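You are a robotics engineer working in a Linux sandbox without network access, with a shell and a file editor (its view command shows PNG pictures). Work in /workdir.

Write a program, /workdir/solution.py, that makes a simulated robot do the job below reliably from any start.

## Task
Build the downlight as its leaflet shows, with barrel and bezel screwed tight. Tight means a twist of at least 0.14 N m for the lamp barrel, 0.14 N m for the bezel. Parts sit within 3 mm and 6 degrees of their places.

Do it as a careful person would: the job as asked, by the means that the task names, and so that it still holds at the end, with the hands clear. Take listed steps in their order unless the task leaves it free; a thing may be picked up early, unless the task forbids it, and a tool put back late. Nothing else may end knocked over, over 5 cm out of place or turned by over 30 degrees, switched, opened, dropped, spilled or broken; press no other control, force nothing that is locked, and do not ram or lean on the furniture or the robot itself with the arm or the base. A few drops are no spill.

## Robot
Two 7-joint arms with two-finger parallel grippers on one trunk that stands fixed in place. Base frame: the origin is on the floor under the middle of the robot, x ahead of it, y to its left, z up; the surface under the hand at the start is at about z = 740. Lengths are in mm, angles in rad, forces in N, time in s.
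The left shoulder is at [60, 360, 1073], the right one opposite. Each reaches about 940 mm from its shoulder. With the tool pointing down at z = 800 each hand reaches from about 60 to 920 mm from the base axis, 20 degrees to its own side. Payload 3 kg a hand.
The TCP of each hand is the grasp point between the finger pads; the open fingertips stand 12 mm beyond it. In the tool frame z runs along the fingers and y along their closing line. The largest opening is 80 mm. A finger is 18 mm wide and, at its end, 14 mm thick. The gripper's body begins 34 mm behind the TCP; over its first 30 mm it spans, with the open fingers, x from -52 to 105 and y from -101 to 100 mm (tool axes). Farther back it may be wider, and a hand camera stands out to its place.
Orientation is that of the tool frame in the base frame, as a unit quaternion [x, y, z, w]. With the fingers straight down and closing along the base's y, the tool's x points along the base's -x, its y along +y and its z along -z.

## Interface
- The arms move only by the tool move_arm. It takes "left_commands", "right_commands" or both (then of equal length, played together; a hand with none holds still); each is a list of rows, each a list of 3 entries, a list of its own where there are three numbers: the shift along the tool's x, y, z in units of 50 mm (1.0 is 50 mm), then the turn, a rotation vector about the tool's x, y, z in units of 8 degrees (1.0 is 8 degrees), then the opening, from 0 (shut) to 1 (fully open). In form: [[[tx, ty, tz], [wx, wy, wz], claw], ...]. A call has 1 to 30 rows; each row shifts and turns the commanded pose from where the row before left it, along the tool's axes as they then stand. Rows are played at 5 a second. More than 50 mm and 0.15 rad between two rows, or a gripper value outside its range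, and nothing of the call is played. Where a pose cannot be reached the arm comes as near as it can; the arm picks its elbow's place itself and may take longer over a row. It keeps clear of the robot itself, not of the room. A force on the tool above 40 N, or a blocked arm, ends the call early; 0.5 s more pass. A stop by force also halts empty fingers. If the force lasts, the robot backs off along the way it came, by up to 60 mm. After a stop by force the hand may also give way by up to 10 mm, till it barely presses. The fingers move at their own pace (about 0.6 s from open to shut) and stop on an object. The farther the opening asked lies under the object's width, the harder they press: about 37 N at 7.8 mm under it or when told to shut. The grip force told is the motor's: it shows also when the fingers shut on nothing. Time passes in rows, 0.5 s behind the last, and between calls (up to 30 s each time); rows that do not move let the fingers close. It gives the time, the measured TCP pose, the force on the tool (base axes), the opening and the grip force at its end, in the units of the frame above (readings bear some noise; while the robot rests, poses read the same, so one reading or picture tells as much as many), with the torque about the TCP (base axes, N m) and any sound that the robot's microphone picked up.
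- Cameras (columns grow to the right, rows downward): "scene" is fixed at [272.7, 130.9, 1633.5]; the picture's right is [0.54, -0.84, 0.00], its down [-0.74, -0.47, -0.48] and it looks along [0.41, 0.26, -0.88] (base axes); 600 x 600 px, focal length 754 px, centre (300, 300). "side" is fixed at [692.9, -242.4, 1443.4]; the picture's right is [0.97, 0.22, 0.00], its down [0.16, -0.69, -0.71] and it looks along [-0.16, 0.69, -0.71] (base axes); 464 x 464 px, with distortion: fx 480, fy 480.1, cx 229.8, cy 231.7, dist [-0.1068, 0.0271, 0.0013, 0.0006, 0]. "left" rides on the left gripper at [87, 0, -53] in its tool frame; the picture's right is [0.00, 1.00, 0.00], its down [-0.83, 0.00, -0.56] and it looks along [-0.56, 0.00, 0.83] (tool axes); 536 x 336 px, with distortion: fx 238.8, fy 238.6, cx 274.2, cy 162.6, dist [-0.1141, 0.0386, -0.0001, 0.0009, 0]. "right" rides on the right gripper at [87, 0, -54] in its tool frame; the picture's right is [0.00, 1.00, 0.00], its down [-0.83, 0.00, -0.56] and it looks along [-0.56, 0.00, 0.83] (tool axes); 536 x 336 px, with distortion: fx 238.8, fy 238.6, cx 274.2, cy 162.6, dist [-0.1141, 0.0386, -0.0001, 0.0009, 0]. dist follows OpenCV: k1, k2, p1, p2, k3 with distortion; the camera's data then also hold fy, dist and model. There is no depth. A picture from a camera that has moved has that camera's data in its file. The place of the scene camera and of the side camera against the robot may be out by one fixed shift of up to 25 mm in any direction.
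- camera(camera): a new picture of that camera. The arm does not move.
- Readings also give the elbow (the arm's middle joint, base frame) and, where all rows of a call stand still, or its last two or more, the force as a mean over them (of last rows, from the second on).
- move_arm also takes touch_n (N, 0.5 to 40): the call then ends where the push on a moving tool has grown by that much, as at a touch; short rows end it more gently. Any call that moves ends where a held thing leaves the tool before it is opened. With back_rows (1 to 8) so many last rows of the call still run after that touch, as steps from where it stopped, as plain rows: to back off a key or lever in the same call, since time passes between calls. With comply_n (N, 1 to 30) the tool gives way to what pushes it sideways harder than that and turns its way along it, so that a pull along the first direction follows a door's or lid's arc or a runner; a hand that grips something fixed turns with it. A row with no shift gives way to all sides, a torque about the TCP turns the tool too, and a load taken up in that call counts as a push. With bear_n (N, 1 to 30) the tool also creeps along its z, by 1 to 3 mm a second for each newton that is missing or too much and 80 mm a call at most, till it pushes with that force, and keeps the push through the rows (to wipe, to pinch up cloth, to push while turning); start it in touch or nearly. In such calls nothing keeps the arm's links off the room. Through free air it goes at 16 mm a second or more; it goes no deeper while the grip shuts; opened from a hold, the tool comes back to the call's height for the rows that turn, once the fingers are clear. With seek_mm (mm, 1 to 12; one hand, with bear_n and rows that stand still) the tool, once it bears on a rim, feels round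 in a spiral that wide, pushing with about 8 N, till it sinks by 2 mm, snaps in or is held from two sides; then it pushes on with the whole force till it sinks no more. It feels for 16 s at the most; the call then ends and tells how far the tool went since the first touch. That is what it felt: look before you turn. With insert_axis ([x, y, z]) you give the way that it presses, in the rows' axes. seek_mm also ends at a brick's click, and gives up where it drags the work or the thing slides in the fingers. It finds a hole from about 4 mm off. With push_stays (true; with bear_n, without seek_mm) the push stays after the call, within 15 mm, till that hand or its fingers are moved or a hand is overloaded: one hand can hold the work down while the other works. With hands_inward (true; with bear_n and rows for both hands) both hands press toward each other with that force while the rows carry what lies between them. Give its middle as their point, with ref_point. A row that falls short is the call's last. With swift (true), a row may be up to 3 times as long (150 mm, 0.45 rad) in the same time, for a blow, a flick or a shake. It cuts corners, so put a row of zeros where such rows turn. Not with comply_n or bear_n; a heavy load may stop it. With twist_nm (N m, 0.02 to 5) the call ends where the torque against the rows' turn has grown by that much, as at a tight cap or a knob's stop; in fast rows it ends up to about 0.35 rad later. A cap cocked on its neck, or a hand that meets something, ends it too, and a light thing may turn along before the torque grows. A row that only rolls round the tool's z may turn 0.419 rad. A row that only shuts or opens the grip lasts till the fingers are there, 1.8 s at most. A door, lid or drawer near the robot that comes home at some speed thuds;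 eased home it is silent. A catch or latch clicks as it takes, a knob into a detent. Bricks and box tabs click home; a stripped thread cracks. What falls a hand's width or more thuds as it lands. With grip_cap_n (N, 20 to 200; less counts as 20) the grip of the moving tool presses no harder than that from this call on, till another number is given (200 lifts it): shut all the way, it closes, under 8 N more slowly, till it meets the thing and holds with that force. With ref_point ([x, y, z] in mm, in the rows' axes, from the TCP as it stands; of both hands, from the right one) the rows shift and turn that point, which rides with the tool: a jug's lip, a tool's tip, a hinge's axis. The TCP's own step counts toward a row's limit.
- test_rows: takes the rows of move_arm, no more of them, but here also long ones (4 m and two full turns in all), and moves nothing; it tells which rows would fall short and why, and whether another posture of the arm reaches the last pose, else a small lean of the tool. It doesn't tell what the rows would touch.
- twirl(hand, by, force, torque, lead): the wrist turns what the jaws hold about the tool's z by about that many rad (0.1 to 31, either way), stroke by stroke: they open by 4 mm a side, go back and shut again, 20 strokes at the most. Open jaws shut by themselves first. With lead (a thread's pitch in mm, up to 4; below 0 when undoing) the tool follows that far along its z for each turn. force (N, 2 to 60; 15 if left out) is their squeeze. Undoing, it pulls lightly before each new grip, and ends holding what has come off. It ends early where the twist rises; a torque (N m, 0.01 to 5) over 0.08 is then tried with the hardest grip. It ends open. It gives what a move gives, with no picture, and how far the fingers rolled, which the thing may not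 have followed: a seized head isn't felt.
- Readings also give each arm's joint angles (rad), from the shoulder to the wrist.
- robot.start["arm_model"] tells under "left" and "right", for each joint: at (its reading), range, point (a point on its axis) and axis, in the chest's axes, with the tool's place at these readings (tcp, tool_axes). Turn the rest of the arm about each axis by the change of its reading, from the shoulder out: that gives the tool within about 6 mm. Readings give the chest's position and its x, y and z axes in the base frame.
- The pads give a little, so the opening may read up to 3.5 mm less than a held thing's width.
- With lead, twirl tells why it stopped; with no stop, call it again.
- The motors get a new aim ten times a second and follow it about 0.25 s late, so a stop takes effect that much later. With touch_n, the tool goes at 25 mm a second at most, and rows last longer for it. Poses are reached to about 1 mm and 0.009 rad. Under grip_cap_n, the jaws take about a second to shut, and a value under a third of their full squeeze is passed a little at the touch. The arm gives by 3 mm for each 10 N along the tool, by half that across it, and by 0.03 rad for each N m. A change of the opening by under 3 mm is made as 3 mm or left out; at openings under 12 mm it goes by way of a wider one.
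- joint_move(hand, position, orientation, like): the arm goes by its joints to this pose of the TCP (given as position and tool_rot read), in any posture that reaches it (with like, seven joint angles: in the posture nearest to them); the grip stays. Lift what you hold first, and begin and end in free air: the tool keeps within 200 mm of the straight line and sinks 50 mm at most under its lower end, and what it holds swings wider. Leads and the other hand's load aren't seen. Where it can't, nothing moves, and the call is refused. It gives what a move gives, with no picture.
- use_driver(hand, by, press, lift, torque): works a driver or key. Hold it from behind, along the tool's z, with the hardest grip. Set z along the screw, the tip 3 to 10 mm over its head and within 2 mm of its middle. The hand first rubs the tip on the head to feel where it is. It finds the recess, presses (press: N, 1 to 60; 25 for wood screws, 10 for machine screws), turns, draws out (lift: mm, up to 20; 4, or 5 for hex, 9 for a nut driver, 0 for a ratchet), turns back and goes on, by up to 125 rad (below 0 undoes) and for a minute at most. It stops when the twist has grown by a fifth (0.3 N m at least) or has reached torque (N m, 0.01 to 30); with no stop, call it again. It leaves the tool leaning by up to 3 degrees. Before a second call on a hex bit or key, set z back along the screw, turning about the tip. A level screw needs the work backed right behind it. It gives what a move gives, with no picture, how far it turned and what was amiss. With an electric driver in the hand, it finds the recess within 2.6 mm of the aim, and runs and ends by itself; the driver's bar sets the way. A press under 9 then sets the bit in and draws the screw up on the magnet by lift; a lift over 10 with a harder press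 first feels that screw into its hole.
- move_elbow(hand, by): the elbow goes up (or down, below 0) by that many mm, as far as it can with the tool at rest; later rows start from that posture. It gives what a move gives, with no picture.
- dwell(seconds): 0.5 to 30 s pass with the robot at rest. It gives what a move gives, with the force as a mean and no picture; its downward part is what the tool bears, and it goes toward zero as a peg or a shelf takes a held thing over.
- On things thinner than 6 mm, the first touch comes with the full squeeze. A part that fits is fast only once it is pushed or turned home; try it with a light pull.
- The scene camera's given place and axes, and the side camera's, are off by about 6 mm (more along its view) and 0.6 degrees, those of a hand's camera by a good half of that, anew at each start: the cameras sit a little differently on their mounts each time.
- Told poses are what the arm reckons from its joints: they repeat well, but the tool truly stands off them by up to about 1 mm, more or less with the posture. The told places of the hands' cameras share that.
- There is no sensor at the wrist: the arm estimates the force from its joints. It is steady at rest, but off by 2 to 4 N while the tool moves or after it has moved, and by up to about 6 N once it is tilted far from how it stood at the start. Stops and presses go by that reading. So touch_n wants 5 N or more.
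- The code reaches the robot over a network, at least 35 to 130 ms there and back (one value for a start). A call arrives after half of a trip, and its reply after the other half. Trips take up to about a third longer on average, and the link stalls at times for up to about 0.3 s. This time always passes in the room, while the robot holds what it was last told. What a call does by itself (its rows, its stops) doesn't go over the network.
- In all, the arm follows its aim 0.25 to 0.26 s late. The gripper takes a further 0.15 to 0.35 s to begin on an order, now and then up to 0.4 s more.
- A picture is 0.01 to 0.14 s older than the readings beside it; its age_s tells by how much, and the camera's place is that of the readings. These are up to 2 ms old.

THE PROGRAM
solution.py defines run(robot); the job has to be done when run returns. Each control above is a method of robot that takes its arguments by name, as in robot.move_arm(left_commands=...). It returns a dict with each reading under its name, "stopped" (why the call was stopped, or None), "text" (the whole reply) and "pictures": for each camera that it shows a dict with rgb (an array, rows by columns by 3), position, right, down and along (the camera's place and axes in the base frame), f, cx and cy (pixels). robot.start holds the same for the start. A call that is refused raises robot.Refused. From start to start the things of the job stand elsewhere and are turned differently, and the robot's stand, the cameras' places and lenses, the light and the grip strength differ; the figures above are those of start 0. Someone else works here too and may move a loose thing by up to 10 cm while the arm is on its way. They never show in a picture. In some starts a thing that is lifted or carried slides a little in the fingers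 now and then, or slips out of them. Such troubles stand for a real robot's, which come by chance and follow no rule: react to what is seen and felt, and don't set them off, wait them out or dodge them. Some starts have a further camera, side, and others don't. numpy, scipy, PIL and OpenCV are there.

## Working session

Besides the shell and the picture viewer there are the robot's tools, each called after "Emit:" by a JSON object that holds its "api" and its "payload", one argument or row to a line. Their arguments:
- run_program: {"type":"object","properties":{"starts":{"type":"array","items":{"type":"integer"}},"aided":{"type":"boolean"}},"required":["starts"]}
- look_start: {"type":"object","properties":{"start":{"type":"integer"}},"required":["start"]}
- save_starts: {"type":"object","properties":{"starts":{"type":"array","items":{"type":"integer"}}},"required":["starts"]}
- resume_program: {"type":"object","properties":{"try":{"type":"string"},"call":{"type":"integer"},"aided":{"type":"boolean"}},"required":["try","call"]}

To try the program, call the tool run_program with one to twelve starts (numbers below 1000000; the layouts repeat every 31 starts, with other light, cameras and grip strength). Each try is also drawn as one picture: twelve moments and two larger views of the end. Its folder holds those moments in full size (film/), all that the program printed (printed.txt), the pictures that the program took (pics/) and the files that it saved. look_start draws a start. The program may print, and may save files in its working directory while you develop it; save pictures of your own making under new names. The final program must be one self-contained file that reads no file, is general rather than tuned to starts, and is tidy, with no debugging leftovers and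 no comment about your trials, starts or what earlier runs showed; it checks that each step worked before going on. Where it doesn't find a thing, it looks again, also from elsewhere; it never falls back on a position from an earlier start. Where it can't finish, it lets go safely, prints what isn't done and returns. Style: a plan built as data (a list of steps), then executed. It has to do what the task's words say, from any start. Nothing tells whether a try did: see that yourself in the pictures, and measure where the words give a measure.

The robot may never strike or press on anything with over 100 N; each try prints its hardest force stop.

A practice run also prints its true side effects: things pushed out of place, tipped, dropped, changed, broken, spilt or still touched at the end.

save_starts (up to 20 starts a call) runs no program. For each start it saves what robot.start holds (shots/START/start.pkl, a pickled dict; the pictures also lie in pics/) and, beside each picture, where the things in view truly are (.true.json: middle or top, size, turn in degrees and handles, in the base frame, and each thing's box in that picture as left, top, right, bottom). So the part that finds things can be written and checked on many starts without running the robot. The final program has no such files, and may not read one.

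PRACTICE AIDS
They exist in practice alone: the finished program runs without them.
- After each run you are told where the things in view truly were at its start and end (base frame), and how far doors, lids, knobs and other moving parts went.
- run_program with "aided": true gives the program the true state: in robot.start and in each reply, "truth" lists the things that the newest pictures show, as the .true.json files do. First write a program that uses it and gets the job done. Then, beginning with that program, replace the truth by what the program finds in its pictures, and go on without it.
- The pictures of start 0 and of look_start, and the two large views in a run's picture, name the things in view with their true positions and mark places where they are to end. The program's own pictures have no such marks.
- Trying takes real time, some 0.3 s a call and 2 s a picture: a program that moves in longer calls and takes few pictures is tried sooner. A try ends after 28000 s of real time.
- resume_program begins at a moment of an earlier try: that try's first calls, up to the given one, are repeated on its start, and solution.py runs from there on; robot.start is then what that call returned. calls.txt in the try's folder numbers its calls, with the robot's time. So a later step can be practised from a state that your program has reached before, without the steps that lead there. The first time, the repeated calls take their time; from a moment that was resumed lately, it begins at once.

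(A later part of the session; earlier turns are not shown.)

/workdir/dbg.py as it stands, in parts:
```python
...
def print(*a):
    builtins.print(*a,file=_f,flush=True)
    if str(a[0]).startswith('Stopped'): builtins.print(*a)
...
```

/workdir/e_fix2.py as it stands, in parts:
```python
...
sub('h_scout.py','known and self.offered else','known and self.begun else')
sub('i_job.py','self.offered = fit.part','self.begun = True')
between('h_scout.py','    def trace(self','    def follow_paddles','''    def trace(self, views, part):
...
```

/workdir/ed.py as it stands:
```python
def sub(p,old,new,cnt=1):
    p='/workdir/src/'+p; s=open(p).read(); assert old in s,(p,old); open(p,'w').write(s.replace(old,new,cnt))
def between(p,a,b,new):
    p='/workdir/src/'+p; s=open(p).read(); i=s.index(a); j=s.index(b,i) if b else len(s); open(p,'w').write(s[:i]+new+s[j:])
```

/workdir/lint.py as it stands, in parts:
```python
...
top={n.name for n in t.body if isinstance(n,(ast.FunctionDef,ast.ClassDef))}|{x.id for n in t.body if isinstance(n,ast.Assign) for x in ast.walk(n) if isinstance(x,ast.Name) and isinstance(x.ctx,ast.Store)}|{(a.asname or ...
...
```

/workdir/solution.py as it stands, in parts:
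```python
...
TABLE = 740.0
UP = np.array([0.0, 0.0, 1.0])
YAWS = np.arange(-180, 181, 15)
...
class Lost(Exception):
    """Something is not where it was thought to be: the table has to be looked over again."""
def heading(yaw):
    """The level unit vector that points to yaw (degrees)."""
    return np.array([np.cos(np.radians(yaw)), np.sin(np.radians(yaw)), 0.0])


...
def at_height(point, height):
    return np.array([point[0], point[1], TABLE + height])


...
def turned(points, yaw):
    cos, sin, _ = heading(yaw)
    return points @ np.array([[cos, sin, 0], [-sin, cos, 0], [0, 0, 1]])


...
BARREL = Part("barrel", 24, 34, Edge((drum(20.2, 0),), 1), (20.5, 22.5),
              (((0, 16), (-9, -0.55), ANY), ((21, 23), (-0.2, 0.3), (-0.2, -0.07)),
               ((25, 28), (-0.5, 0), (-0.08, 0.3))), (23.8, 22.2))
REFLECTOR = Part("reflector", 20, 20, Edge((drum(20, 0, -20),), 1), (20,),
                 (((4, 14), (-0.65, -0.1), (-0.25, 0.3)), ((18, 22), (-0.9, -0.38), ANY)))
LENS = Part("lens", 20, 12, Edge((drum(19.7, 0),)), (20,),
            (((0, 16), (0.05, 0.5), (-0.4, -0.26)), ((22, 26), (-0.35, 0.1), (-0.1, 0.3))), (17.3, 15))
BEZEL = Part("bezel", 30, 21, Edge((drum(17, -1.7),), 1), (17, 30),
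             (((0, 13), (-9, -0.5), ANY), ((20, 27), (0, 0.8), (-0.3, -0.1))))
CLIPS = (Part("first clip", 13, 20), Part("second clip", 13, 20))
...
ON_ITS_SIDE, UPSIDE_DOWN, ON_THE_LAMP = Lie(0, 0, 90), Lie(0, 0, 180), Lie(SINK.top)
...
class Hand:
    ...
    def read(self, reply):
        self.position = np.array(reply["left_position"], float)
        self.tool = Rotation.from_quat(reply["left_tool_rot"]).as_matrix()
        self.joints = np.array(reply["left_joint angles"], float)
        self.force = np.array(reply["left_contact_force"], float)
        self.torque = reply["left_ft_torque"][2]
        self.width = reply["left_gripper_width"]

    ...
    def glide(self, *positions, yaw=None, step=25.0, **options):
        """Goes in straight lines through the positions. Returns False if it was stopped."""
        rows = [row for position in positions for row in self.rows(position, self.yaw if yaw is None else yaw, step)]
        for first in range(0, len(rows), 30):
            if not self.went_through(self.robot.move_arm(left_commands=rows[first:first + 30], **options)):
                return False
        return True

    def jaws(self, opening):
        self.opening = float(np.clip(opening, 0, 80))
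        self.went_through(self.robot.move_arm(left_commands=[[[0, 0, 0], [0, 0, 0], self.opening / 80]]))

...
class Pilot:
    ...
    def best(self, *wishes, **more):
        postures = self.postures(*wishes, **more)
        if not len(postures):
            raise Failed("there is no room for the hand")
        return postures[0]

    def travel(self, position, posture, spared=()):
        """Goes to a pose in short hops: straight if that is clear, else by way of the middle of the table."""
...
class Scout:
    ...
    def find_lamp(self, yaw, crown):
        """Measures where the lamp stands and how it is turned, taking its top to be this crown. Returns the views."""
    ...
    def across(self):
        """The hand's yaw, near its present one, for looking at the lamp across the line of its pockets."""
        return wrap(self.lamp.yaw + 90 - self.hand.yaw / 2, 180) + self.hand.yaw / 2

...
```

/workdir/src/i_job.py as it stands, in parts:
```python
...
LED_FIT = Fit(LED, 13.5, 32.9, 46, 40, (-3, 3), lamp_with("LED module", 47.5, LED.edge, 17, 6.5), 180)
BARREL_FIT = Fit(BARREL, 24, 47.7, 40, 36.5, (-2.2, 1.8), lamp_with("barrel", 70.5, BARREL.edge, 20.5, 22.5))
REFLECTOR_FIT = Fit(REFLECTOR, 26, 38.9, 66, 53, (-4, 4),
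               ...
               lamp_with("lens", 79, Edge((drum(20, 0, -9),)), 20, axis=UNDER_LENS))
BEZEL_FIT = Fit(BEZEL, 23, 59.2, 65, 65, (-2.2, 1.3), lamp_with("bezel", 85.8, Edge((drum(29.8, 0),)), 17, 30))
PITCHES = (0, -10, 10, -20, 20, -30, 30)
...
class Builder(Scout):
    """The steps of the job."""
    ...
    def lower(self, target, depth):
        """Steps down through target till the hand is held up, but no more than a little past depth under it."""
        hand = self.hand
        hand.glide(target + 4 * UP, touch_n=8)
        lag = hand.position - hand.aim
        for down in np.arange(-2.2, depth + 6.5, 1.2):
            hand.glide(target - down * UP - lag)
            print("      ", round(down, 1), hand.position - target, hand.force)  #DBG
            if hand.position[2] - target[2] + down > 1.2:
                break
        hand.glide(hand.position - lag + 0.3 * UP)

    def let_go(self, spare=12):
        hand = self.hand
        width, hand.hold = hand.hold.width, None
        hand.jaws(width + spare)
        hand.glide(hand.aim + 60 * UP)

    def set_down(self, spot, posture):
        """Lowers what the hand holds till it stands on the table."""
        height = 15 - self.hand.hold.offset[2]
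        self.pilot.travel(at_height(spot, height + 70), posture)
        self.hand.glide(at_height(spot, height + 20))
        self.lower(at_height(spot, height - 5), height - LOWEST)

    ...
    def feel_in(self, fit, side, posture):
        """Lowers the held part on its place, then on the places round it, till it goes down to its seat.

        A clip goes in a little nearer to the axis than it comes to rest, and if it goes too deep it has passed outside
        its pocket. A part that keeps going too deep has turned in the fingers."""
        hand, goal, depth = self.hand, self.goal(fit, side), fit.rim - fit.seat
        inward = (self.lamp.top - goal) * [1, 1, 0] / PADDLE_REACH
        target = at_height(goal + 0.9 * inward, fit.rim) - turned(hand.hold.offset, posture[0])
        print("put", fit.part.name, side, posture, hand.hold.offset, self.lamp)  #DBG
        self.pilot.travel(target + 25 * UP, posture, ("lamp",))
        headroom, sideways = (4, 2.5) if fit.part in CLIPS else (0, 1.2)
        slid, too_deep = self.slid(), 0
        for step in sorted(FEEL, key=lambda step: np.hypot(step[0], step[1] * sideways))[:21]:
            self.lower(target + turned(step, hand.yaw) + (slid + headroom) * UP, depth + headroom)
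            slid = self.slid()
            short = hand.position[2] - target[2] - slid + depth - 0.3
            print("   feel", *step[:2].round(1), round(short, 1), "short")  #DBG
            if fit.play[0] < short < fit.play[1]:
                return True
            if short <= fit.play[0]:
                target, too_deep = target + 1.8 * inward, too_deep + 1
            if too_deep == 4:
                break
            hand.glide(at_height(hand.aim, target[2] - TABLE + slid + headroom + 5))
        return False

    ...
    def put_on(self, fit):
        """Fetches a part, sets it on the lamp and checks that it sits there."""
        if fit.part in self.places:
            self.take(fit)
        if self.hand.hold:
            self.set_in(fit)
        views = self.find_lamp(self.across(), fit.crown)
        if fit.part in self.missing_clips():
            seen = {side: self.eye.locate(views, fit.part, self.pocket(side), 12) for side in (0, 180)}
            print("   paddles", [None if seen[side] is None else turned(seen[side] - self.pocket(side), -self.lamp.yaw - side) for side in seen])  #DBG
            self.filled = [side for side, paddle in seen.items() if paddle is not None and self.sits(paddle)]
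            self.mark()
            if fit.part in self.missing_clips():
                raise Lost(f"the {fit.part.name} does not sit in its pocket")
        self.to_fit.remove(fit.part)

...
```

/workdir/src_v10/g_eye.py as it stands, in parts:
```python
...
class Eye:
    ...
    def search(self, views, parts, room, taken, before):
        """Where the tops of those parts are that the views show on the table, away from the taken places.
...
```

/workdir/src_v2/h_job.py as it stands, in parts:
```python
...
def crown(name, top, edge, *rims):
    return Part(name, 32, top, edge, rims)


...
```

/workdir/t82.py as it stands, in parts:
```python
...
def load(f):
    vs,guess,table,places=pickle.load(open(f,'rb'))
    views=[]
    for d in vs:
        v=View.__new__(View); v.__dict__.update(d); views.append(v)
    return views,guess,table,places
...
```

```bash
cd /workdir && cat > perch.py <<'EOF'
import sys,re,pickle
for run in sys.argv[1:]:
    log=pickle.load(open(f'runs/{run}/log.pkl','rb'))
    print('####',run)
    want=None
    N={'LED':'led module','barrel':'lamp barrel','reflector':'reflector','lens':'frosted lens','bezel':'bezel'}
    last=None; T={}
    for l in open(f'runs/{run}/out.txt'):
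        l=l.rstrip()
        m=re.match(r'\s+pic (\d+) call (\d+)',l)
        if m:
            for t in log[int(m[1])]['truth'] or []: T[t['name']]=t
            if want and any(t['name']==want for t in log[int(m[1])]['truth'] or []):
                t,s=T[want],T['heat sink']
                st=(int(t['centre'][0]-s['centre'][0]),int(t['centre'][1]-s['centre'][1]),int(t['centre'][2]-740),t['tilt'])
                if st[2]<110 and (last is None or max(abs(a-b) for a,b in zip(st,last))>3): print(f' <{st[0]},{st[1]},{st[2]} t{st[3]} @{m[2]}>',end=''); last=st
        elif l.startswith('DROPPED'):
            want=N[l.split()[1]]; last=None; print('\n'+l.split()[1],end='')
        elif l.startswith('Step'): want=None
        elif 'Looking again' in l and 'dropped' not in l: print(' [',l.split(': ')[1][:45],']',end='')
        elif 'Taking' in l: print(' OFF',end='')
        elif 'Sliding' in l: print(' SLIDE',end='')
        elif l.startswith('seize'): print(' s'+re.search(r' (\d) \[',l)[1],end='')
        elif l.startswith('examined'): print(' ex'+('None' if 'None' in l else re.search(r'roll=(-?\d+)',l)[1]),end='')
        elif 'STOP' in l and 'touch' not in l: print(' {',l.strip()[5:70],'}',end='')
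    print()
EOF
python3 perch.py 080_start{25,1,3,9,12,16}
```

```text
#### 080_start25

LED <-116,-15,4 t0 @212> ex0 <-1,0,106 t0 @249> <-1,0,75 t0 @251> <0,1,44 t0 @263>
barrel <-149,139,17 t0 @288> ex0 <-1,1,82 t0 @325> <0,0,54 t0 @335>
reflector <0,11,76 t0 @522> OFF s0 <-139,56,10 t0 @616> ex0 <0,0,101 t1 @640> <0,0,63 t1 @658> SLIDE [ the lens is out of reach. ]
lens <1,-15,76 t0 @713> OFF s0 <-105,117,6 t0 @819> ex0 <1,0,102 t0 @842> <0,0,73 t0 @852>
bezel <173,-15,10 t0 @878> ex0 <0,0,101 t0 @917> <0,0,75 t0 @925>
#### 080_start1

LED <-78,-20,4 t180 @178> ex180 s0 <-109,-36,4 t0 @281> ex0 <1,0,105 t1 @305> <-1,0,75 t1 @307> <0,-1,51 t1 @314> <1,0,44 t1 @335>
barrel <0,20,58 t28 @361> OFF s0 <-98,187,17 t0 @436> ex180 s0 <-93,173,17 t180 @528> ex180 s0 <-95,172,17 t0 @620> ex0 <0,0,82 t0 @644> <0,0,54 t0 @654>
reflector <-12,1,76 t0 @853> OFF s0 <-15,130,10 t0 @959> ex0 <0,1,101 t0 @984> <0,1,62 t0 @1003>
lens <5,6,76 t177 @1033> OFF s0 <-4,119,6 t180 @1142> ex180 s0 <-41,147,6 t0 @1204> ex0 <0,1,101 t0 @1228> <0,1,73 t0 @1238>
bezel <201,-7,27 t73 @1264> OFF s0 [ the bezel is not between the fingers. ] ex90 s0 <-36,181,10 t0 @1399> ex0 <-1,1,101 t0 @1423> <0,0,75 t0 @1431>
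#### 080_start3
 [ the heat sink is not where it was. ] { move_arm stopped in row 4 (left hand): the held thing left the to } [ the heat sink slips out of the fingers. ] ex0
LED <45,-19,4 t0 @251> ex0 <-1,1,106 t0 @288> <0,1,75 t0 @290> <0,1,48 t0 @306> <-1,1,44 t0 @311>
barrel <77,16,21 t170 @333> ex180 s0 <172,-161,17 t0 @442> ex0 <0,0,82 t0 @466> <0,0,54 t0 @476>
reflector <0,0,72 t37 @684> OFF s0 <-29,-137,10 t0 @779> ex0 <0,0,101 t1 @803> <1,0,62 t0 @822>
lens <1,-1,79 t72 @851> OFF s0 { move_arm stopped in row 1 (left hand): the held thing left the to } [ the lens slips out of the fingers. ] <304,-145,20 t90 @947> ex90 s2 <-34,-122,20 t90 @996> ex90 s0 <-28,-139,6 t180 @1063> ex180 s0 <-20,-150,6 t0 @1123> ex0 { move_arm stopped in row 5 (left hand): the held thing left the to } [ the lens slips out of the fingers. ] <-19,-157,6 t0 @1147> ex0 <1,1,102 t0 @1185> <0,-1,73 t0 @1195> { move_arm stopped in row 5 (left hand): the held thing left the to } [ the bezel slips out of the fingers. ] ex0 { move_arm stopped in row 5 (left hand): the held thing left the to } [ the bezel slips out of the fingers. ] ex180 s0 ex180 s0 ex180 s0 exNone [ the bezel is not where it was. ] ex0
bezel <-391,195,-713 t73 @1515> OFF s0 [ the bezel is not between the fingers. ] OFF s0 [ the bezel is not between the fingers. ] OFF s0 [ the bezel is not between the fingers. ] OFF s0 [ the bezel is not between the fingers. ]
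#### 080_start9
 s2 ex0 [ the LED module is not where it was. ]
LED <96,7,4 t180 @213> ex180 s0 { move_arm stopped in row 5 (left hand): the held thing left the to } [ the LED module slips out of the fingers. ] ex180 s0 { joint_move stopped (left hand): the held thing left the tool; the } [ the LED module slips out of the fingers. ] <-80,75,4 t180 @335> ex180 s0 { joint_move stopped (left hand): the held thing left the tool; the } [ the LED module slips out of the fingers. ] <-77,129,4 t0 @422> ex0 <-1,-1,105 t0 @457> <-1,-1,75 t0 @459> <-1,1,50 t0 @467> <0,1,44 t0 @489>
barrel <67,86,24 t90 @516> ex90 s2 <-110,60,24 t90 @569> ex90 s0 <-120,79,17 t180 @638> ex180 s0 <-120,83,17 t0 @731> ex0 <0,1,82 t0 @755> <0,0,54 t0 @765>
reflector <0,0,73 t40 @965> OFF s0 <-95,99,10 t0 @1059> ex0 <0,0,101 t0 @1082> <0,0,62 t0 @1101>
lens <10,-14,76 t0 @1129> OFF s0 <-80,95,6 t0 @1238> ex0 <0,0,99 t0 @1261> <0,0,74 t0 @1270>
bezel <38,89,10 t180 @1298> ex180 s0 <-128,87,10 t0 @1377> ex0 <-1,0,98 t0 @1401> <0,0,75 t0 @1409>
#### 080_start12

LED <35,57,4 t180 @187> ex180 s0 <-21,159,4 t0 @291> ex0 <0,0,105 t0 @315> <0,1,75 t0 @317> <0,1,45 t1 @329>
barrel <95,53,17 t180 @356> ex180 s0 <-20,154,17 t0 @465> ex0 <0,0,82 t0 @489> <0,0,54 t0 @499>
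reflector <-8,-5,76 t0 @706> OFF s0 <126,7,10 t0 @810> ex0 <0,0,101 t0 @834> <0,0,62 t0 @853>
lens <-1,1,80 t79 @879> OFF s0 <133,2,20 t90 @980> ex90 s0 <130,1,6 t0 @1045> ex0 <0,-2,101 t0 @1069> <0,-2,73 t0 @1079>
bezel <-49,65,10 t0 @1107> ex0 <0,0,101 t1 @1147> <0,0,75 t0 @1154>
#### 080_start16
 s2 ex0 s2 ex0 { move_arm stopped in row 1 (left hand): the force on the tool pass } { move_arm stopped in row 2 (left hand): the held thing left the to } [ the second clip slips out of the fingers. ] ex0
LED <-124,-75,4 t0 @302> ex0 <0,1,106 t0 @340> <0,1,75 t0 @342> <0,1,50 t0 @349> <0,-1,44 t0 @370>
barrel <-16,-141,24 t90 @396> ex90 s3 <-120,-101,24 t90 @446> ex90 s0 <-116,-73,17 t0 @511> ex0 <0,-1,82 t0 @535> <0,0,54 t0 @545>
reflector <12,0,76 t0 @733> OFF s0 <-127,70,10 t0 @838> ex0 <0,0,101 t0 @862> <0,0,63 t0 @880>
lens <13,-5,76 t0 @907> OFF s0 <-100,93,6 t0 @1015> ex0 <1,0,101 t0 @1038> <0,0,73 t0 @1048>
bezel <103,71,14 t7 @1077> ex0 <-5,0,104 t7 @1120> <0,0,75 t0 @1131> { move_arm stopped in row 3 (left hand): the force on the tool pass } { move_arm stopped in row 1 (left hand): the force on the tool chan } { move_arm stopped in row 2 (left hand): the force on the tool pass } [ the bezel does not go on as it is held. ] OFF s0 ex90 s0 { move_arm stopped in row 2 (left hand): the force on the tool chan } [ something is in the way to the bezel. ] OFF s0 ex90 s0 { move_arm stopped in row 2 (left hand): the force on the tool chan } [ something is in the way to the bezel. ] OFF s0 ex90 s0 { move_arm stopped in row 2 (left hand): the force on the tool chan } [ something is in the way to the bezel. ] OFF s0 ex90 s0 { move_arm stopped in row 2 (left hand): the force on the tool chan } [ something is in the way to the bezel. ] OFF s0 ex90 s0 { move_arm stopped in row 2 (left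 hand): the force on the tool chan } [ something is in the way to the bezel. ] OFF s0 ex90 s0 { move_arm stopped in row 2 (left hand): the force on the tool chan } [ something is in the way to the bezel. ]
```

```bash
cd /workdir && n=$(grep -n 'DROPPED bezel' runs/080_start16/out.txt | cut -d: -f1); tail -n +$n runs/080_start16/out.txt | grep -v '^     sight\|search\|paddle at\|^survey' | cut -c1-210 | sed -n 6,75p
```

```text
     pic 151 call 1088 ('sink', 598, 358, 763, -6, 0) ('module', 598, 358, 784, 173, 0) ('clip', 552, 362, 762, 174, 4) ('clip', 644, 353, 762, -6, 4) ('reflector', 598, 357, 800, 153, 0) ('lens', 598, 358, 813
     pic 152 call 1091 ('sink', 598, 358, 763, -6, 0) ('module', 598, 358, 784, 173, 0) ('clip', 552, 362, 762, 174, 4) ('clip', 644, 353, 762, -6, 4) ('reflector', 598, 357, 800, 153, 0) ('lens', 598, 358, 813
     pic 153 call 1098 ('sink', 598, 358, 763, -6, 0) ('module', 598, 358, 784, 173, 0) ('clip', 552, 362, 762, 174, 4) ('clip', 644, 353, 762, -6, 4) ('reflector', 598, 357, 800, 153, 0) ('lens', 598, 358, 813
   travel gap 11.8 -0.9 [688.5  451.48 836.   125.     0.    -0.5 ]
     pic 154 call 1102 ('sink', 598, 358, 763, -6, 0) ('module', 598, 358, 784, 173, 0) ('clip', 552, 362, 762, 174, 4) ('clip', 644, 353, 762, -6, 4) ('reflector', 598, 357, 800, 153, 0) ('lens', 598, 358, 813
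   upright? 3 3 [ 0.29 -0.67  3.7 ] []
examined bezel Place(top=array([703.13, 430.33, 761.  ]), yaw=0.0, lie=Lie(height=20, tilt=0, roll=0))
take bezel [ 0.   0.  -0.5]
     pic 155 call 1107 ('sink', 598, 358, 763, -6, 0) ('module', 598, 358, 784, 173, 0) ('clip', 552, 362, 762, 174, 4) ('clip', 644, 353, 762, -6, 4) ('reflector', 598, 357, 800, 153, 0) ('lens', 598, 358, 813
   seen [ 1.67  0.31 -0.  ]
     pic 156 call 1109 ('sink', 598, 358, 763, -6, 0) ('module', 598, 358, 784, 173, 0) ('clip', 552, 362, 762, 174, 4) ('clip', 644, 353, 762, -6, 4) ('reflector', 598, 357, 800, 153, 0) ('lens', 598, 358, 813
   seen [ 1.48 -0.59  0.  ]
   grip [ 0.12 -0.36  0.  ] 59.0
     pic 157 call 1114 ('sink', 598, 358, 763, -6, 0) ('module', 598, 358, 784, 173, 0) ('clip', 552, 362, 762, 174, 4) ('clip', 644, 353, 762, -6, 4) ('reflector', 598, 357, 800, 153, 0) ('lens', 598, 358, 813
     pic 158 call 1118 ('sink', 598, 358, 763, -6, 0) ('module', 598, 358, 784, 173, 0) ('clip', 552, 362, 762, 174, 4) ('clip', 644, 353, 762, -6, 4) ('reflector', 598, 357, 800, 153, 0) ('lens', 598, 358, 813
   lamp [598.92 358.96 819.  ] [-0.28  0.46  0.  ]
   axis [-0.08 -0.67  0.  ] 0.92
put bezel 0 [ 0.   0.  -0.5] [ -0.12   0.   -23.  ] Place(top=array([598.84, 358.29, 819.  ]), yaw=-5.881296261992301, lie=Lie(height=20, tilt=0, roll=0))
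     pic 159 call 1120 ('sink', 598, 358, 763, -6, 0) ('module', 598, 358, 784, 173, 0) ('clip', 552, 362, 762, 174, 4) ('clip', 644, 353, 762, -6, 4) ('reflector', 598, 357, 800, 153, 0) ('lens', 598, 358, 813
    slide 0.2 0.52 0.33
       -2.2 [0.04 0.31 2.6 ] [ 0.4 -1.2 -0.9]
       -1.0 [0.34 0.21 1.4 ] [ 1.2 -1.2 -0.7]
       0.2 [0.24 0.41 0.3 ] [ 0.9 -1.2 -0.6]
       1.4 [ 1.04 -0.19 -1.3 ] [ 1.3 -0.1 -0.3]
       2.6 [ 0.74 -0.19 -2.6 ] [0.3 0.4 0.3]
       3.8 [ 0.94 -0.19 -3.  ] [1.  0.5 2. ]
       5.0 [ 1.14 -0.09 -4.3 ] [1.6 0.8 2.2]
       6.2 [ 0.64 -0.09 -4.3 ] [2.6 1.  4.2]
     pic 160 call 1131 ('sink', 596, 358, 763, -6, 0) ('module', 596, 358, 784, 173, 0) ('clip', 550, 362, 762, 174, 4) ('clip', 643, 353, 762, -6, 4) ('reflector', 596, 358, 800, 152, 0) ('lens', 596, 358, 813
    slide 3.4 0.37 0.95
   feel 0.0 0.0 -8.0 short
       -2.2 [0.54 0.31 2.7 ] [-0.2 -0.3 -3.6]
       -1.0 [0.44 0.01 1.5 ] [-0.2 -0.3 -3.4]
       0.2 [0.54 0.31 0.4 ] [-0.1 -0.1 -3.4]
       1.4 [ 0.34  0.11 -1.4 ] [ 1.1  0.  -3.9]
       2.6 [ 0.04 -0.19 -2.5 ] [ 0.9  0.3 -3.9]
       3.8 [-0.16  0.21 -3.5 ] [ 0.9 -0.1 -4. ]
       5.0 [ 0.24  0.21 -4.7 ] [ 0.9  0.2 -4.3]
       6.2 [ 0.24  0.21 -6.4 ] [ 0.9  0.2 -3.9]
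     pic 161 call 1143 ('sink', 595, 358, 764, -6, 0) ('module', 594, 358, 785, 173, 0) ('clip', 548, 363, 763, 174, 4) ('clip', 641, 353, 763, -6, 4) ('reflector', 594, 358, 802, 152, 0) ('lens', 595, 358, 815
    slide 3.6 0.37 0.96
   feel -0.9 0.0 -6.8 short
       -2.2 [0.14 0.01 2.2 ] [ 0.6 -1.5 -3.7]
       -1.0 [0.04 0.21 0.9 ] [ 0.3 -1.8 -3.6]
       0.2 [ 0.04  0.51 -0.8 ] [ 0.6 -1.9 -3. ]
       1.4 [ 0.24  0.21 -1.5 ] [ 0.3 -1.4 -3.4]
       2.6 [ 0.04  0.41 -3.  ] [ 0.3 -0.7 -3.4]
       3.8 [ 0.14  0.21 -3.8 ] [ 0.7 -0.1 -3.3]
       5.0 [ 0.34  0.31 -5.  ] [ 0.9  0.2 -3.4]
       6.2 [ 0.14  0.21 -6.2 ] [ 1.2  0.  -3.2]
     pic 162 call 1155 ('sink', 597, 358, 765, -6, 0) ('module', 596, 358, 786, 173, 0) ('clip', 550, 363, 763, 174, 4) ('clip', 643, 353, 763, -6, 4) ('reflector', 596, 358, 802, 152, 0) ('lens', 597, 358, 815
    slide 3.2 0.36 0.96
   feel 0.9 0.0 -6.1 short
       -2.2 [-0.06  0.51  2.1 ] [ 1.6 -1.1 -2.6]
       -1.0 [0.14 0.61 1.5 ] [ 1.2 -1.  -2.7]
       0.2 [0.14 0.71 0.3 ] [ 0.8 -1.2 -2.5]
       1.4 [-0.06  0.91 -1.4 ] [ 0.5 -1.7 -2.2]
       2.6 [ 0.04  0.71 -2.  ] [ 0.7 -1.4 -2.3]
       3.8 [-0.06  0.61 -4.1 ] [ 0.8 -1.5 -2.4]
       5.0 [-0.56  0.01 -4.7 ] [ 0.3 -1.9 -2.5]
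       6.2 [-0.16  0.51 -5.8 ] [ 0.3 -1.6 -2.7]
     pic 163 call 1167 ('sink', 595, 357, 765, -6, 0) ('module', 595, 358, 786, 173, 0) ('clip', 549, 362, 763, 174, 4) ('clip', 641, 352, 764, -6, 4) ('reflector', 595, 357, 802, 152, 0) ('lens', 595, 357, 815
    slide 3.4 0.36 0.94
   feel 0.0 -0.9 -6.2 short
lay down [485.63 454.   740.  ] [-15.    0.   -0.5]
      STOP move_arm stopped in row 3 (left hand): the force on the tool passed its limit at 40 N (the readings are from after the stop); the commanded pose is now the measured one time_s: 1298.0 left_position: 
      STOP move_arm stopped in row 1 (left hand): the force on the tool changed by as much as was asked; the commanded pose now lies on the row's line, as far along as the tool got time_s: 1299.0 left_position:
      STOP move_arm stopped in row 2 (left hand): the force on the tool passed its limit at 43 N (the readings are from after the stop); the commanded pose is now the measured one time_s: 1299.9 left_position: 
       -2.2 [ 1.97  0.8  48.4 ] [ 0.8 -0.9 -0.5]
  Looking again: the bezel does not go on as it is held.
```

```bash
cd /workdir && n=$(grep -n 'STOP move_arm stopped in row 1 (left hand): the force on the tool pass' runs/080_start16/out.txt | head -1 | cut -d: -f1); head -n $((n+4)) runs/080_start16/out.txt | grep -v '^     sight\|search\|paddle at\|^survey' | cut -c1-200 | tail -32
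```

```text
       -2.2 [0.17 0.4  2.7 ] [-0.1 -1.  -2.3]
       -1.0 [0.07 0.1  1.  ] [-0.1 -0.8 -1.8]
       0.2 [ 0.17  0.2  -0.1 ] [-0.5 -0.9 -1.5]
       1.4 [ 0.07  0.4  -1.  ] [ 0.  -0.6 -1.7]
       2.6 [ 0.07  0.3  -2.6 ] [-0.3 -0.6 -1.4]
       3.8 [-0.03  0.2  -3.6 ] [-0.4 -0.6 -1.7]
       5.0 [ 0.37  0.2  -4.5 ] [ 0.4 -0.7 -1.7]
       6.2 [ 0.27  0.3  -6.  ] [-0.3 -0.5 -1.1]
       7.4 [ 0.07  0.1  -7.2 ] [-0.2 -0.7 -1.2]
       8.6 [-0.03  0.4  -8.  ] [ 0.1 -0.5 -1.3]
       9.8 [ 0.37 -0.2  -9.9 ] [ 0.7 -0.2 -1.9]
       11.0 [  0.07   0.   -11.  ] [ 0.6  0.  -2.1]
       12.2 [  0.27   0.1  -11.9 ] [ 0.7 -0.2 -2.1]
       13.4 [  0.27   0.2  -13.1 ] [ 1.   0.  -1.8]
       14.6 [  0.27   0.2  -14.3 ] [ 0.9  0.2 -1.6]
       15.8 [  0.27   0.3  -15.5 ] [ 1.2  0.4 -1.8]
       17.0 [  0.37   0.3  -15.7 ] [0.6 0.4 2.1]
     pic 28 call 198 ('sink', 599, 355, 763, 119, 0) ('clip', 409, 484, 744, -90, 16) ('clip', 576, 395, 762, 119, 4)
     pic 29 call 201 ('sink', 599, 355, 763, 119, 0) ('clip', 409, 484, 744, -90, 16) ('clip', 576, 395, 762, 119, 4)
     pic 30 call 204 ('sink', 599, 355, 763, 119, 0) ('clip', 409, 484, 744, -90, 16) ('clip', 576, 395, 762, 119, 4)
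   lies [410.14 474.33 747.87] [2.73 3.62 2.49 2.57 3.3 ] (-90, Lie(height=7.7, tilt=16, roll=0))
examined second clip Place(top=array([410.14, 474.33, 747.87]), yaw=-90, lie=Lie(height=7.7, tilt=16, roll=0))
take second clip [-90.    0.   -0.5]
     pic 31 call 210 ('sink', 599, 355, 763, 119, 0) ('clip', 409, 484, 744, -90, 16) ('clip', 576, 395, 762, 119, 4)
   seen [-0.23 -0.11  0.  ]
     pic 32 call 212 ('sink', 599, 355, 763, 119, 0) ('clip', 409, 484, 744, -90, 16) ('clip', 576, 395, 762, 119, 4)
   seen [-0.37  0.46  0.  ]
      STOP move_arm stopped in row 1 (left hand): the force on the tool passed its limit at 40 N (the readings are from after the stop); the commanded pose is now the measured one time_s: 262.0 left_p
   grip [ 0.91 -0.42 -0.1 ] 14.6
      STOP move_arm stopped in row 2 (left hand): the held thing left the tool; the commanded pose is now the measured one time_s: 262.6 left_position: [411.5, 474.6, 760.3] left_tool_rot: [0.706, 0.7
  Looking again: the second clip slips out of the fingers.
     pic 33 call 222 ('sink', 599, 355, 763, 119, 0) ('clip', 411, 485, 744, -89, 16) ('clip', 576, 395, 762, 119, 4)
```

```bash
cd /workdir && cat > e_fix3.py <<'EOF'
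from ed import *
sub('i_job.py','40, 36.5, (-2.2, 1.8)','40, 36.5, (-15, 1.8)')
sub('i_job.py','65, 65, (-2.2, 1.3)','65, 65, (-15, 1.3)')
sub('i_job.py','''        for down in np.arange(-2.2, depth + 6.5, 1.2):
''','''        for down in np.arange(target[2] - hand.aim[2] + 1.8, depth + 6.5, 1.2):
''')
sub('i_job.py','''        self.hand.glide(at_height(spot, height + 20))
''','')
sub('i_job.py','''        """Fetches a part, sets it on the lamp and checks that it sits there."""
        if fit.part in self.places:
''','''        """Fetches a part, sets it on the lamp and checks that it sits there.

        A ring that is found on the lamp stays if it looks right, since its thread may have caught."""
        if fit.part in (BARREL, BEZEL) and not self.hand.hold and self.places[fit.part].lie is ON_THE_LAMP:
            with suppress(Lost):
                self.find_lamp(self.across(), fit.crown)
                del self.places[fit.part]
        if fit.part in self.places:
''')
EOF
python3 e_fix3.py && ./build.sh && awk 'length>120' solution.py; python3 lint.py | grep -v shadows; grep -n 'lower(' src/*.py
```

```text
1785 solution.py
once: ['numpy', 'run']
src/i_job.py:282:            self.lower(at_height(spot, part.radius + 9), part.radius - 2.5)
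src/i_job.py:287:    def lower(self, target, depth):
src/i_job.py:309:        self.lower(at_height(spot, height - 5), height - LOWEST)
src/i_job.py:449:            self.lower(target + turned(step, hand.yaw) + (slid + headroom) * UP, depth + headroom)
```

```bash
cd /workdir && cat > e_fix4.py <<'EOF'
from ed import *
between('i_job.py','    def lower(self','    def let_go','''    def lower(self, target, depth):
        """Steps down through target till the hand is held up, and tells whether it is by a little past depth."""
        hand, held_up = self.hand, False
        hand.glide(target + 4 * UP, touch_n=8)
        lag = hand.position - hand.aim
        for down in np.arange(target[2] - hand.aim[2] + 1.8, depth + 6.5, 1.2):
            hand.glide(target - down * UP - lag)
            print("      ", round(down, 1), hand.position - target, hand.force)  #DBG
            held_up = hand.position[2] - target[2] + down > 1.2
            if held_up:
                break
        hand.glide(hand.position - lag + 0.3 * UP)
        return held_up

''')
sub('i_job.py','''            self.lower(target + turned(step, hand.yaw) + (slid + headroom) * UP, depth + headroom)
''','''            held_up = self.lower(target + turned(step, hand.yaw) + (slid + headroom) * UP, depth + headroom)
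''')
sub('i_job.py','''            short = hand.position[2] - target[2] - slid + depth - 0.3
''','''            short = hand.position[2] - target[2] - slid + depth - 0.3 if held_up else -np.inf
''')
sub('i_job.py','(-15, 1.8)','(-12, 1.8)')
sub('i_job.py','(-15, 1.3)','(-12, 1.3)')
EOF
python3 e_fix4.py && ./build.sh && awk 'length>120' solution.py; python3 lint.py | grep -v shadows
cat > exp_perch2.py <<'EOF'


_set_in = Builder.set_in
_dropped = set()


def _drop_in(self, fit):
    hand = self.hand
    if fit.part in _dropped or fit.part in (REFLECTOR, LENS):
        return _set_in(self, fit)
    _dropped.add(fit.part)
    rng = np.random.default_rng(int(self.lamp.top[0] * 10) + len(_dropped))
    off = rng.uniform(0, 9 if fit.part not in CLIPS else 20) * heading(rng.uniform(0, 360))
    spot = at_height(self.lamp.top + off, self.crown.top + fit.grip + rng.uniform(8, 14))
    posture = self.pilot.best(lambda *_: [spot, spot + 60 * UP], YAWS, [hand.pitch], 80, ("lamp",), near=hand.yaw)
    self.pilot.travel(spot + 60 * UP, posture)
    hand.glide(spot)
    hand.hold = None
    hand.jaws(80)
    print("DROPPED", fit.part.name, off, spot[2] - TABLE)
    raise Lost("dropped")


Builder.set_in = _drop_in
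EOF
./build.sh exp_perch2.py dbg.py
python3 - <<'EOF'
s=open('/workdir/perch.py').read()
s=s.replace("N={'LED'","N={'first':'spring clip','second':'spring clip','LED'")
s=s.replace("""                t,s=T[want],T['heat sink']
""","""                t,s=T[want],T['heat sink']
                if want=='spring clip':
                    cs=[c for c in log[int(m[1])]['truth'] if c['name']==want and not (c['centre'][2]==754 and c['tilt']<1) and not (c['centre'][2]==762 and c['tilt']<6)]
                    if not cs: continue
                    t=cs[0]
""")
open('/workdir/perch.py','w').write(s)
EOF
```

```text
1787 solution.py
once: ['numpy', 'run']
1876 solution.py
```

Emit:
{"api": "run_program", "payload": {
  "starts": [16,2,5,7,14,21],
  "aided": true
}}

```text
start 16: the program ran to its end; ended at 424 s after 310 calls; force stops 0; side effects: none; picture: runs/081_start16/film.png
truly, at the start (base frame, mm): heat sink middle [627.0, 278.0, 763.0], turned 145.0 degrees; led module middle [481.0, 316.0, 744.0], turned 0.0 degrees; spring clip middle [667.0, 429.0, 754.0], turned -83.0 degrees; spring clip middle [657.0, 505.0, 754.0], turned 97.0 degrees; reflector middle [500.0, 436.0, 750.0], turned 153.0 degrees; frosted lens middle [573.0, 486.0, 746.0], turned 88.0 degrees; lamp barrel middle [539.0, 279.0, 757.0], turned -176.0 degrees; bezel middle [614.0, 166.0, 750.0], turned -35.0 degrees; green plug middle [492.0, 78.0, 746.0], turned 90.0 degrees; red plug middle [440.0, 78.0, 746.0], turned 90.0 degrees; yellow plug middle [544.0, 78.0, 746.0], turned 90.0 degrees; blue plug middle [388.0, 78.0, 746.0], turned 90.0 degrees
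truly, at the end (base frame, mm): heat sink middle [599.0, 354.0, 763.0], turned 119.0 degrees; led module middle [481.0, 316.0, 744.0], turned 0.0 degrees; spring clip middle [667.0, 429.0, 754.0], turned -83.0 degrees; spring clip middle [597.0, 349.0, 782.0], turned 122.0 degrees; reflector middle [500.0, 436.0, 750.0], turned 153.0 degrees; frosted lens middle [573.0, 486.0, 746.0], turned 88.0 degrees; lamp barrel middle [539.0, 279.0, 757.0], turned -176.0 degrees; bezel middle [614.0, 166.0, 750.0], turned -35.0 degrees; yellow plug middle [544.0, 78.0, 746.0], turned 90.0 degrees; green plug middle [492.0, 78.0, 746.0], turned 90.0 degrees; red plug middle [440.0, 78.0, 746.0], turned 90.0 degrees; blue plug middle [388.0, 78.0, 746.0], turned 90.0 degrees; clip holder middle [662.0, 467.0, 748.0], turned -83.0 degrees; downlight leaflet middle [832.0, 375.0, 873.0], turned -83.0 degrees; brown mailer left inner wall middle [493.0, -477.0, 741.0], turned to 0.0 degrees (shut 90.0, open 0.0); socket lid middle [672.0, -455.0, 794.0], turned to -0.0 degrees (shut 0.0, open 115.0)
truly, parts that move: brown mailer left inner wall turns from 90 (shut) to 0 (open) degrees: 0 at the start, 0 to 0 on the way, 0 at the end; socket lid turns from 0 (shut) to 115 (open) degrees: -0 at the start, -0 to -0 on the way, -0 at the end
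Stopped: the heat sink is not to be seen. Not done: put the first clip in; put the second clip in; set the LED module on its pins; set the barrel on; screw the barrel tight; put the reflector in; lay the lens on; set the bezel on; screw the bezel tight.

start 2: the program ran to its end; ended at 398 s after 252 calls; force stops 0; side effects: none; picture: runs/081_start2/film.png
truly, at the start (base frame, mm): heat sink middle [634.0, 307.0, 763.0], turned -150.0 degrees; led module middle [641.0, 227.0, 744.0], turned 75.0 degrees; spring clip middle [778.0, 339.0, 754.0], turned -57.0 degrees; spring clip middle [737.0, 404.0, 754.0], turned 123.0 degrees; reflector middle [607.0, 58.0, 750.0], turned 119.0 degrees; frosted lens middle [735.0, 175.0, 746.0], turned -84.0 degrees; lamp barrel middle [492.0, 272.0, 757.0], turned 101.0 degrees; bezel middle [708.0, 77.0, 750.0], turned 153.0 degrees; red plug middle [540.0, -22.0, 746.0], turned 90.0 degrees; green plug middle [592.0, -22.0, 746.0], turned 90.0 degrees; blue plug middle [488.0, -22.0, 746.0], turned 90.0 degrees; yellow plug middle [644.0, -22.0, 746.0], turned 90.0 degrees
truly, at the end (base frame, mm): heat sink middle [634.0, 307.0, 763.0], turned -150.0 degrees; led module middle [641.0, 227.0, 744.0], turned 75.0 degrees; spring clip middle [628.0, 318.0, 778.0], turned -60.0 degrees; spring clip middle [737.0, 404.0, 754.0], turned 123.0 degrees; reflector middle [607.0, 58.0, 750.0], turned 119.0 degrees; frosted lens middle [735.0, 175.0, 746.0], turned -84.0 degrees; lamp barrel middle [492.0, 272.0, 757.0], turned 101.0 degrees; bezel middle [708.0, 77.0, 750.0], turned 153.0 degrees; yellow plug middle [644.0, -22.0, 746.0], turned 90.0 degrees; green plug middle [592.0,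 -22.0, 746.0], turned 90.0 degrees; red plug middle [540.0, -22.0, 746.0], turned 90.0 degrees; blue plug middle [488.0, -22.0, 746.0], turned 90.0 degrees; clip holder middle [757.0, 372.0, 748.0], turned -57.0 degrees; downlight leaflet middle [960.0, 279.0, 873.0], turned -89.0 degrees
Stopped: the heat sink is not to be seen. Not done: put the first clip in; put the second clip in; set the LED module on its pins; set the barrel on; screw the barrel tight; put the reflector in; lay the lens on; set the bezel on; screw the bezel tight.

start 5: the program ran to its end; ended at 653 s after 462 calls; force stops 0; side effects: none; picture: runs/081_start5/film.png
truly, at the start (base frame, mm): heat sink middle [718.0, 216.0, 763.0], turned 11.0 degrees; led module middle [795.0, 222.0, 744.0], turned 16.0 degrees; spring clip middle [666.0, 288.0, 754.0], turned -103.0 degrees; spring clip middle [683.0, 362.0, 754.0], turned 77.0 degrees; reflector middle [549.0, 185.0, 750.0], turned -49.0 degrees; frosted lens middle [522.0, 345.0, 746.0], turned -11.0 degrees; lamp barrel middle [674.0, 138.0, 757.0], turned -15.0 degrees; bezel middle [768.0, 128.0, 750.0], turned 106.0 degrees; blue plug middle [538.0, -22.0, 746.0], turned 90.0 degrees; clip holder middle [675.0, 325.0, 748.0], turned -103.0 degrees; red plug middle [590.0, -22.0, 746.0], turned 90.0 degrees; green plug middle [642.0, -22.0, 746.0], turned 90.0 degrees
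truly, at the end (base frame, mm): heat sink middle [759.0, 294.0, 763.0], turned 60.0 degrees; led module middle [795.0, 222.0, 744.0], turned 16.0 degrees; spring clip middle [764.0, 307.0, 783.0], turned -114.0 degrees; spring clip middle [782.0, 334.0, 762.0], turned 60.0 degrees; reflector middle [549.0, 185.0, 750.0], turned -49.0 degrees; frosted lens middle [522.0, 345.0, 746.0], turned -11.0 degrees; lamp barrel middle [674.0, 138.0, 757.0], turned -15.0 degrees; bezel middle [768.0, 128.0, 750.0], turned 106.0 degrees; yellow plug middle [694.0, -22.0, 746.0], turned 90.0 degrees; green plug middle [642.0, -22.0, 746.0], turned 90.0 degrees; red plug middle [590.0, -22.0, 746.0], turned 90.0 degrees; clip holder middle [674.0, 325.0, 748.0], turned -103.0 degrees; blue plug middle [538.0, -22.0, 746.0], turned 90.0 degrees; downlight leaflet middle [1001.0, 243.0, 873.0], turned -96.0 degrees
Stopped: the heat sink is not to be seen. Not done: put the second clip in; set the LED module on its pins; set the barrel on; screw the barrel tight; put the reflector in; lay the lens on; set the bezel on; screw the bezel tight.

start 7: the program ran to its end; ended at 1786 s after 1852 calls; force stops 0; side effects: none; picture: runs/081_start7/film.png
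truly, at the start (base frame, mm): heat sink middle [511.0, 74.0, 763.0], turned 85.0 degrees; led module middle [783.0, 183.0, 744.0], turned 84.0 degrees; spring clip middle [746.0, 324.0, 754.0], turned -112.0 degrees; spring clip middle [775.0, 394.0, 754.0], turned 68.0 degrees; reflector middle [583.0, 156.0, 750.0], turned 93.0 degrees; frosted lens middle [774.0, 253.0, 746.0], turned -5.0 degrees; lamp barrel middle [616.0, 301.0, 757.0], turned -152.0 degrees; bezel middle [528.0, 442.0, 750.0], turned -101.0 degrees; blue plug middle [488.0, -22.0, 746.0], turned 90.0 degrees; red plug middle [540.0, -22.0, 746.0], turned 90.0 degrees; green plug middle [592.0, -22.0, 746.0], turned 90.0 degrees; yellow plug middle [644.0, -22.0, 746.0], turned 90.0 degrees
truly, at the end (base frame, mm): heat sink middle [515.0, 239.0, 763.0], turned 89.0 degrees; led module middle [691.0, 182.0, 744.0], turned -73.0 degrees; spring clip middle [516.0, 286.0, 762.0], turned 89.0 degrees; spring clip middle [539.0, 188.0, 760.0], turned 1.0 degrees; reflector middle [583.0, 156.0, 750.0], turned 93.0 degrees; frosted lens middle [774.0, 253.0, 746.0], turned -5.0 degrees; lamp barrel middle [616.0, 301.0, 757.0], turned -152.0 degrees; bezel middle [528.0, 442.0, 750.0], turned -101.0 degrees; clip holder middle [761.0, 359.0, 748.0], turned -112.0 degrees; yellow plug middle [644.0, -22.0, 746.0], turned 90.0 degrees; green plug middle [592.0, -22.0, 746.0], turned 90.0 degrees; downlight leaflet middle [963.0, 292.0, 873.0], turned -80.0 degrees; red plug middle [540.0, -22.0, 746.0], turned 90.0 degrees; blue plug middle [488.0, -22.0, 746.0], turned 90.0 degrees
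Stopped: the LED module does not go on as it is held. Not done: set the LED module on its pins; set the barrel on; screw the barrel tight; put the reflector in; lay the lens on; set the bezel on; screw the bezel tight.

start 14: the program ran to its end; ended at 515 s after 390 calls; force stops 0; side effects: dl clip0 is still touched; picture: runs/081_start14/film.png
truly, at the start (base frame, mm): heat sink middle [519.0, 344.0, 763.0], turned 24.0 degrees; led module middle [412.0, 342.0, 744.0], turned -138.0 degrees; spring clip middle [633.0, 328.0, 754.0], turned -104.0 degrees; spring clip middle [652.0, 402.0, 754.0], turned 76.0 degrees; reflector middle [538.0, 247.0, 750.0], turned 126.0 degrees; frosted lens middle [628.0, 252.0, 746.0], turned -111.0 degrees; lamp barrel middle [456.0, 455.0, 757.0], turned 115.0 degrees; bezel middle [657.0, 66.0, 750.0], turned 107.0 degrees; blue plug middle [388.0, -22.0, 746.0], turned 90.0 degrees; red plug middle [440.0, -22.0, 746.0], turned 90.0 degrees; green plug middle [492.0, -22.0, 746.0], turned 90.0 degrees; yellow plug middle [544.0, -22.0, 746.0], turned 90.0 degrees
truly, at the end (base frame, mm): heat sink middle [520.0, 344.0, 763.0], turned 24.0 degrees; led module middle [412.0, 342.0, 744.0], turned -138.0 degrees; spring clip middle [443.0, 209.0, 930.0], turned -100.0 degrees; spring clip middle [562.0, 363.0, 762.0], turned 24.0 degrees; reflector middle [539.0, 246.0, 750.0], turned 128.0 degrees; frosted lens middle [628.0, 252.0, 746.0], turned -111.0 degrees; lamp barrel middle [456.0, 455.0, 757.0], turned 115.0 degrees; bezel middle [657.0, 66.0, 750.0], turned 107.0 degrees; red plug middle [440.0, -22.0, 746.0], turned 90.0 degrees; blue plug middle [388.0, -22.0, 746.0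], turned 90.0 degrees; green plug middle [492.0, -22.0, 746.0], turned 90.0 degrees; yellow plug middle [544.0, -22.0, 746.0], turned 90.0 degrees; clip holder middle [642.0, 365.0, 748.0], turned -104.0 degrees; downlight leaflet middle [837.0, 254.0, 873.0], turned -97.0 degrees; brown mailer left inner wall middle [493.0, -577.0, 741.0], turned to 0.0 degrees (shut 90.0, open 0.0); socket lid middle [672.0, -555.0, 794.0], turned to -0.0 degrees (shut 0.0, open 115.0)
truly, parts that move: socket lid turns from 0 (shut) to 115 (open) degrees: -0 at the start, -0 to -0 on the way, -0 at the end; brown mailer left inner wall turns from 90 (shut) to 0 (open) degrees: 0 at the start, 0 to 0 on the way, 0 at the end
Stopped: it found no way there; nothing moved. Not done: put the second clip in; set the LED module on its pins; set the barrel on; screw the barrel tight; put the reflector in; lay the lens on; set the bezel on; screw the bezel tight.

start 21: the program ran to its end; ended at 1668 s after 1351 calls; force stops 0; side effects: none; picture: runs/081_start21/film.png
truly, at the start (base frame, mm): heat sink middle [486.0, 315.0, 763.0], turned 39.0 degrees; led module middle [475.0, 463.0, 744.0], turned 163.0 degrees; spring clip middle [693.0, 216.0, 754.0], turned -83.0 degrees; spring clip middle [683.0, 292.0, 754.0], turned 97.0 degrees; reflector middle [568.0, 277.0, 750.0], turned 172.0 degrees; frosted lens middle [583.0, 105.0, 746.0], turned -56.0 degrees; lamp barrel middle [596.0, 386.0, 757.0], turned 48.0 degrees; bezel middle [677.0, 81.0, 750.0], turned 105.0 degrees; red plug middle [490.0, -22.0, 746.0], turned 90.0 degrees; blue plug middle [438.0, -22.0, 746.0], turned 90.0 degrees; green plug middle [542.0, -22.0, 746.0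], turned 90.0 degrees; yellow plug middle [594.0, -22.0, 746.0], turned 90.0 degrees; clip holder middle [688.0, 254.0, 748.0], turned -83.0 degrees
truly, at the end (base frame, mm): heat sink middle [500.0, 295.0, 763.0], turned 161.0 degrees; led module middle [500.0, 295.0, 784.0], turned -19.0 degrees; spring clip middle [544.0, 280.0, 762.0], turned -19.0 degrees; spring clip middle [456.0, 310.0, 762.0], turned 161.0 degrees; reflector middle [500.0, 295.0, 800.0], turned 17.0 degrees; frosted lens middle [500.0, 296.0, 813.0], turned 156.0 degrees; lamp barrel middle [500.0, 295.0, 789.0], turned 175.0 degrees; bezel middle [500.0, 295.0, 811.0], turned -116.0 degrees; clip holder middle [688.0, 254.0, 748.0], turned -83.0 degrees; downlight leaflet middle [872.0, 268.0, 873.0], turned -81.0 degrees; red plug middle [490.0, -22.0, 746.0], turned 90.0 degrees; green plug middle [542.0, -22.0, 746.0], turned 90.0 degrees; blue plug middle [438.0, -22.0, 746.0], turned 90.0 degrees; yellow plug middle [594.0, -22.0, 746.0], turned 90.0 degrees; brown mailer left inner wall middle [543.0, -577.0, 741.0], turned to 0.0 degrees (shut 90.0, open 0.0)
truly, parts that move: brown mailer left inner wall turns from 90 (shut) to 0 (open) degrees: 0 at the start, 0 to 0 on the way, 0 at the end
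```

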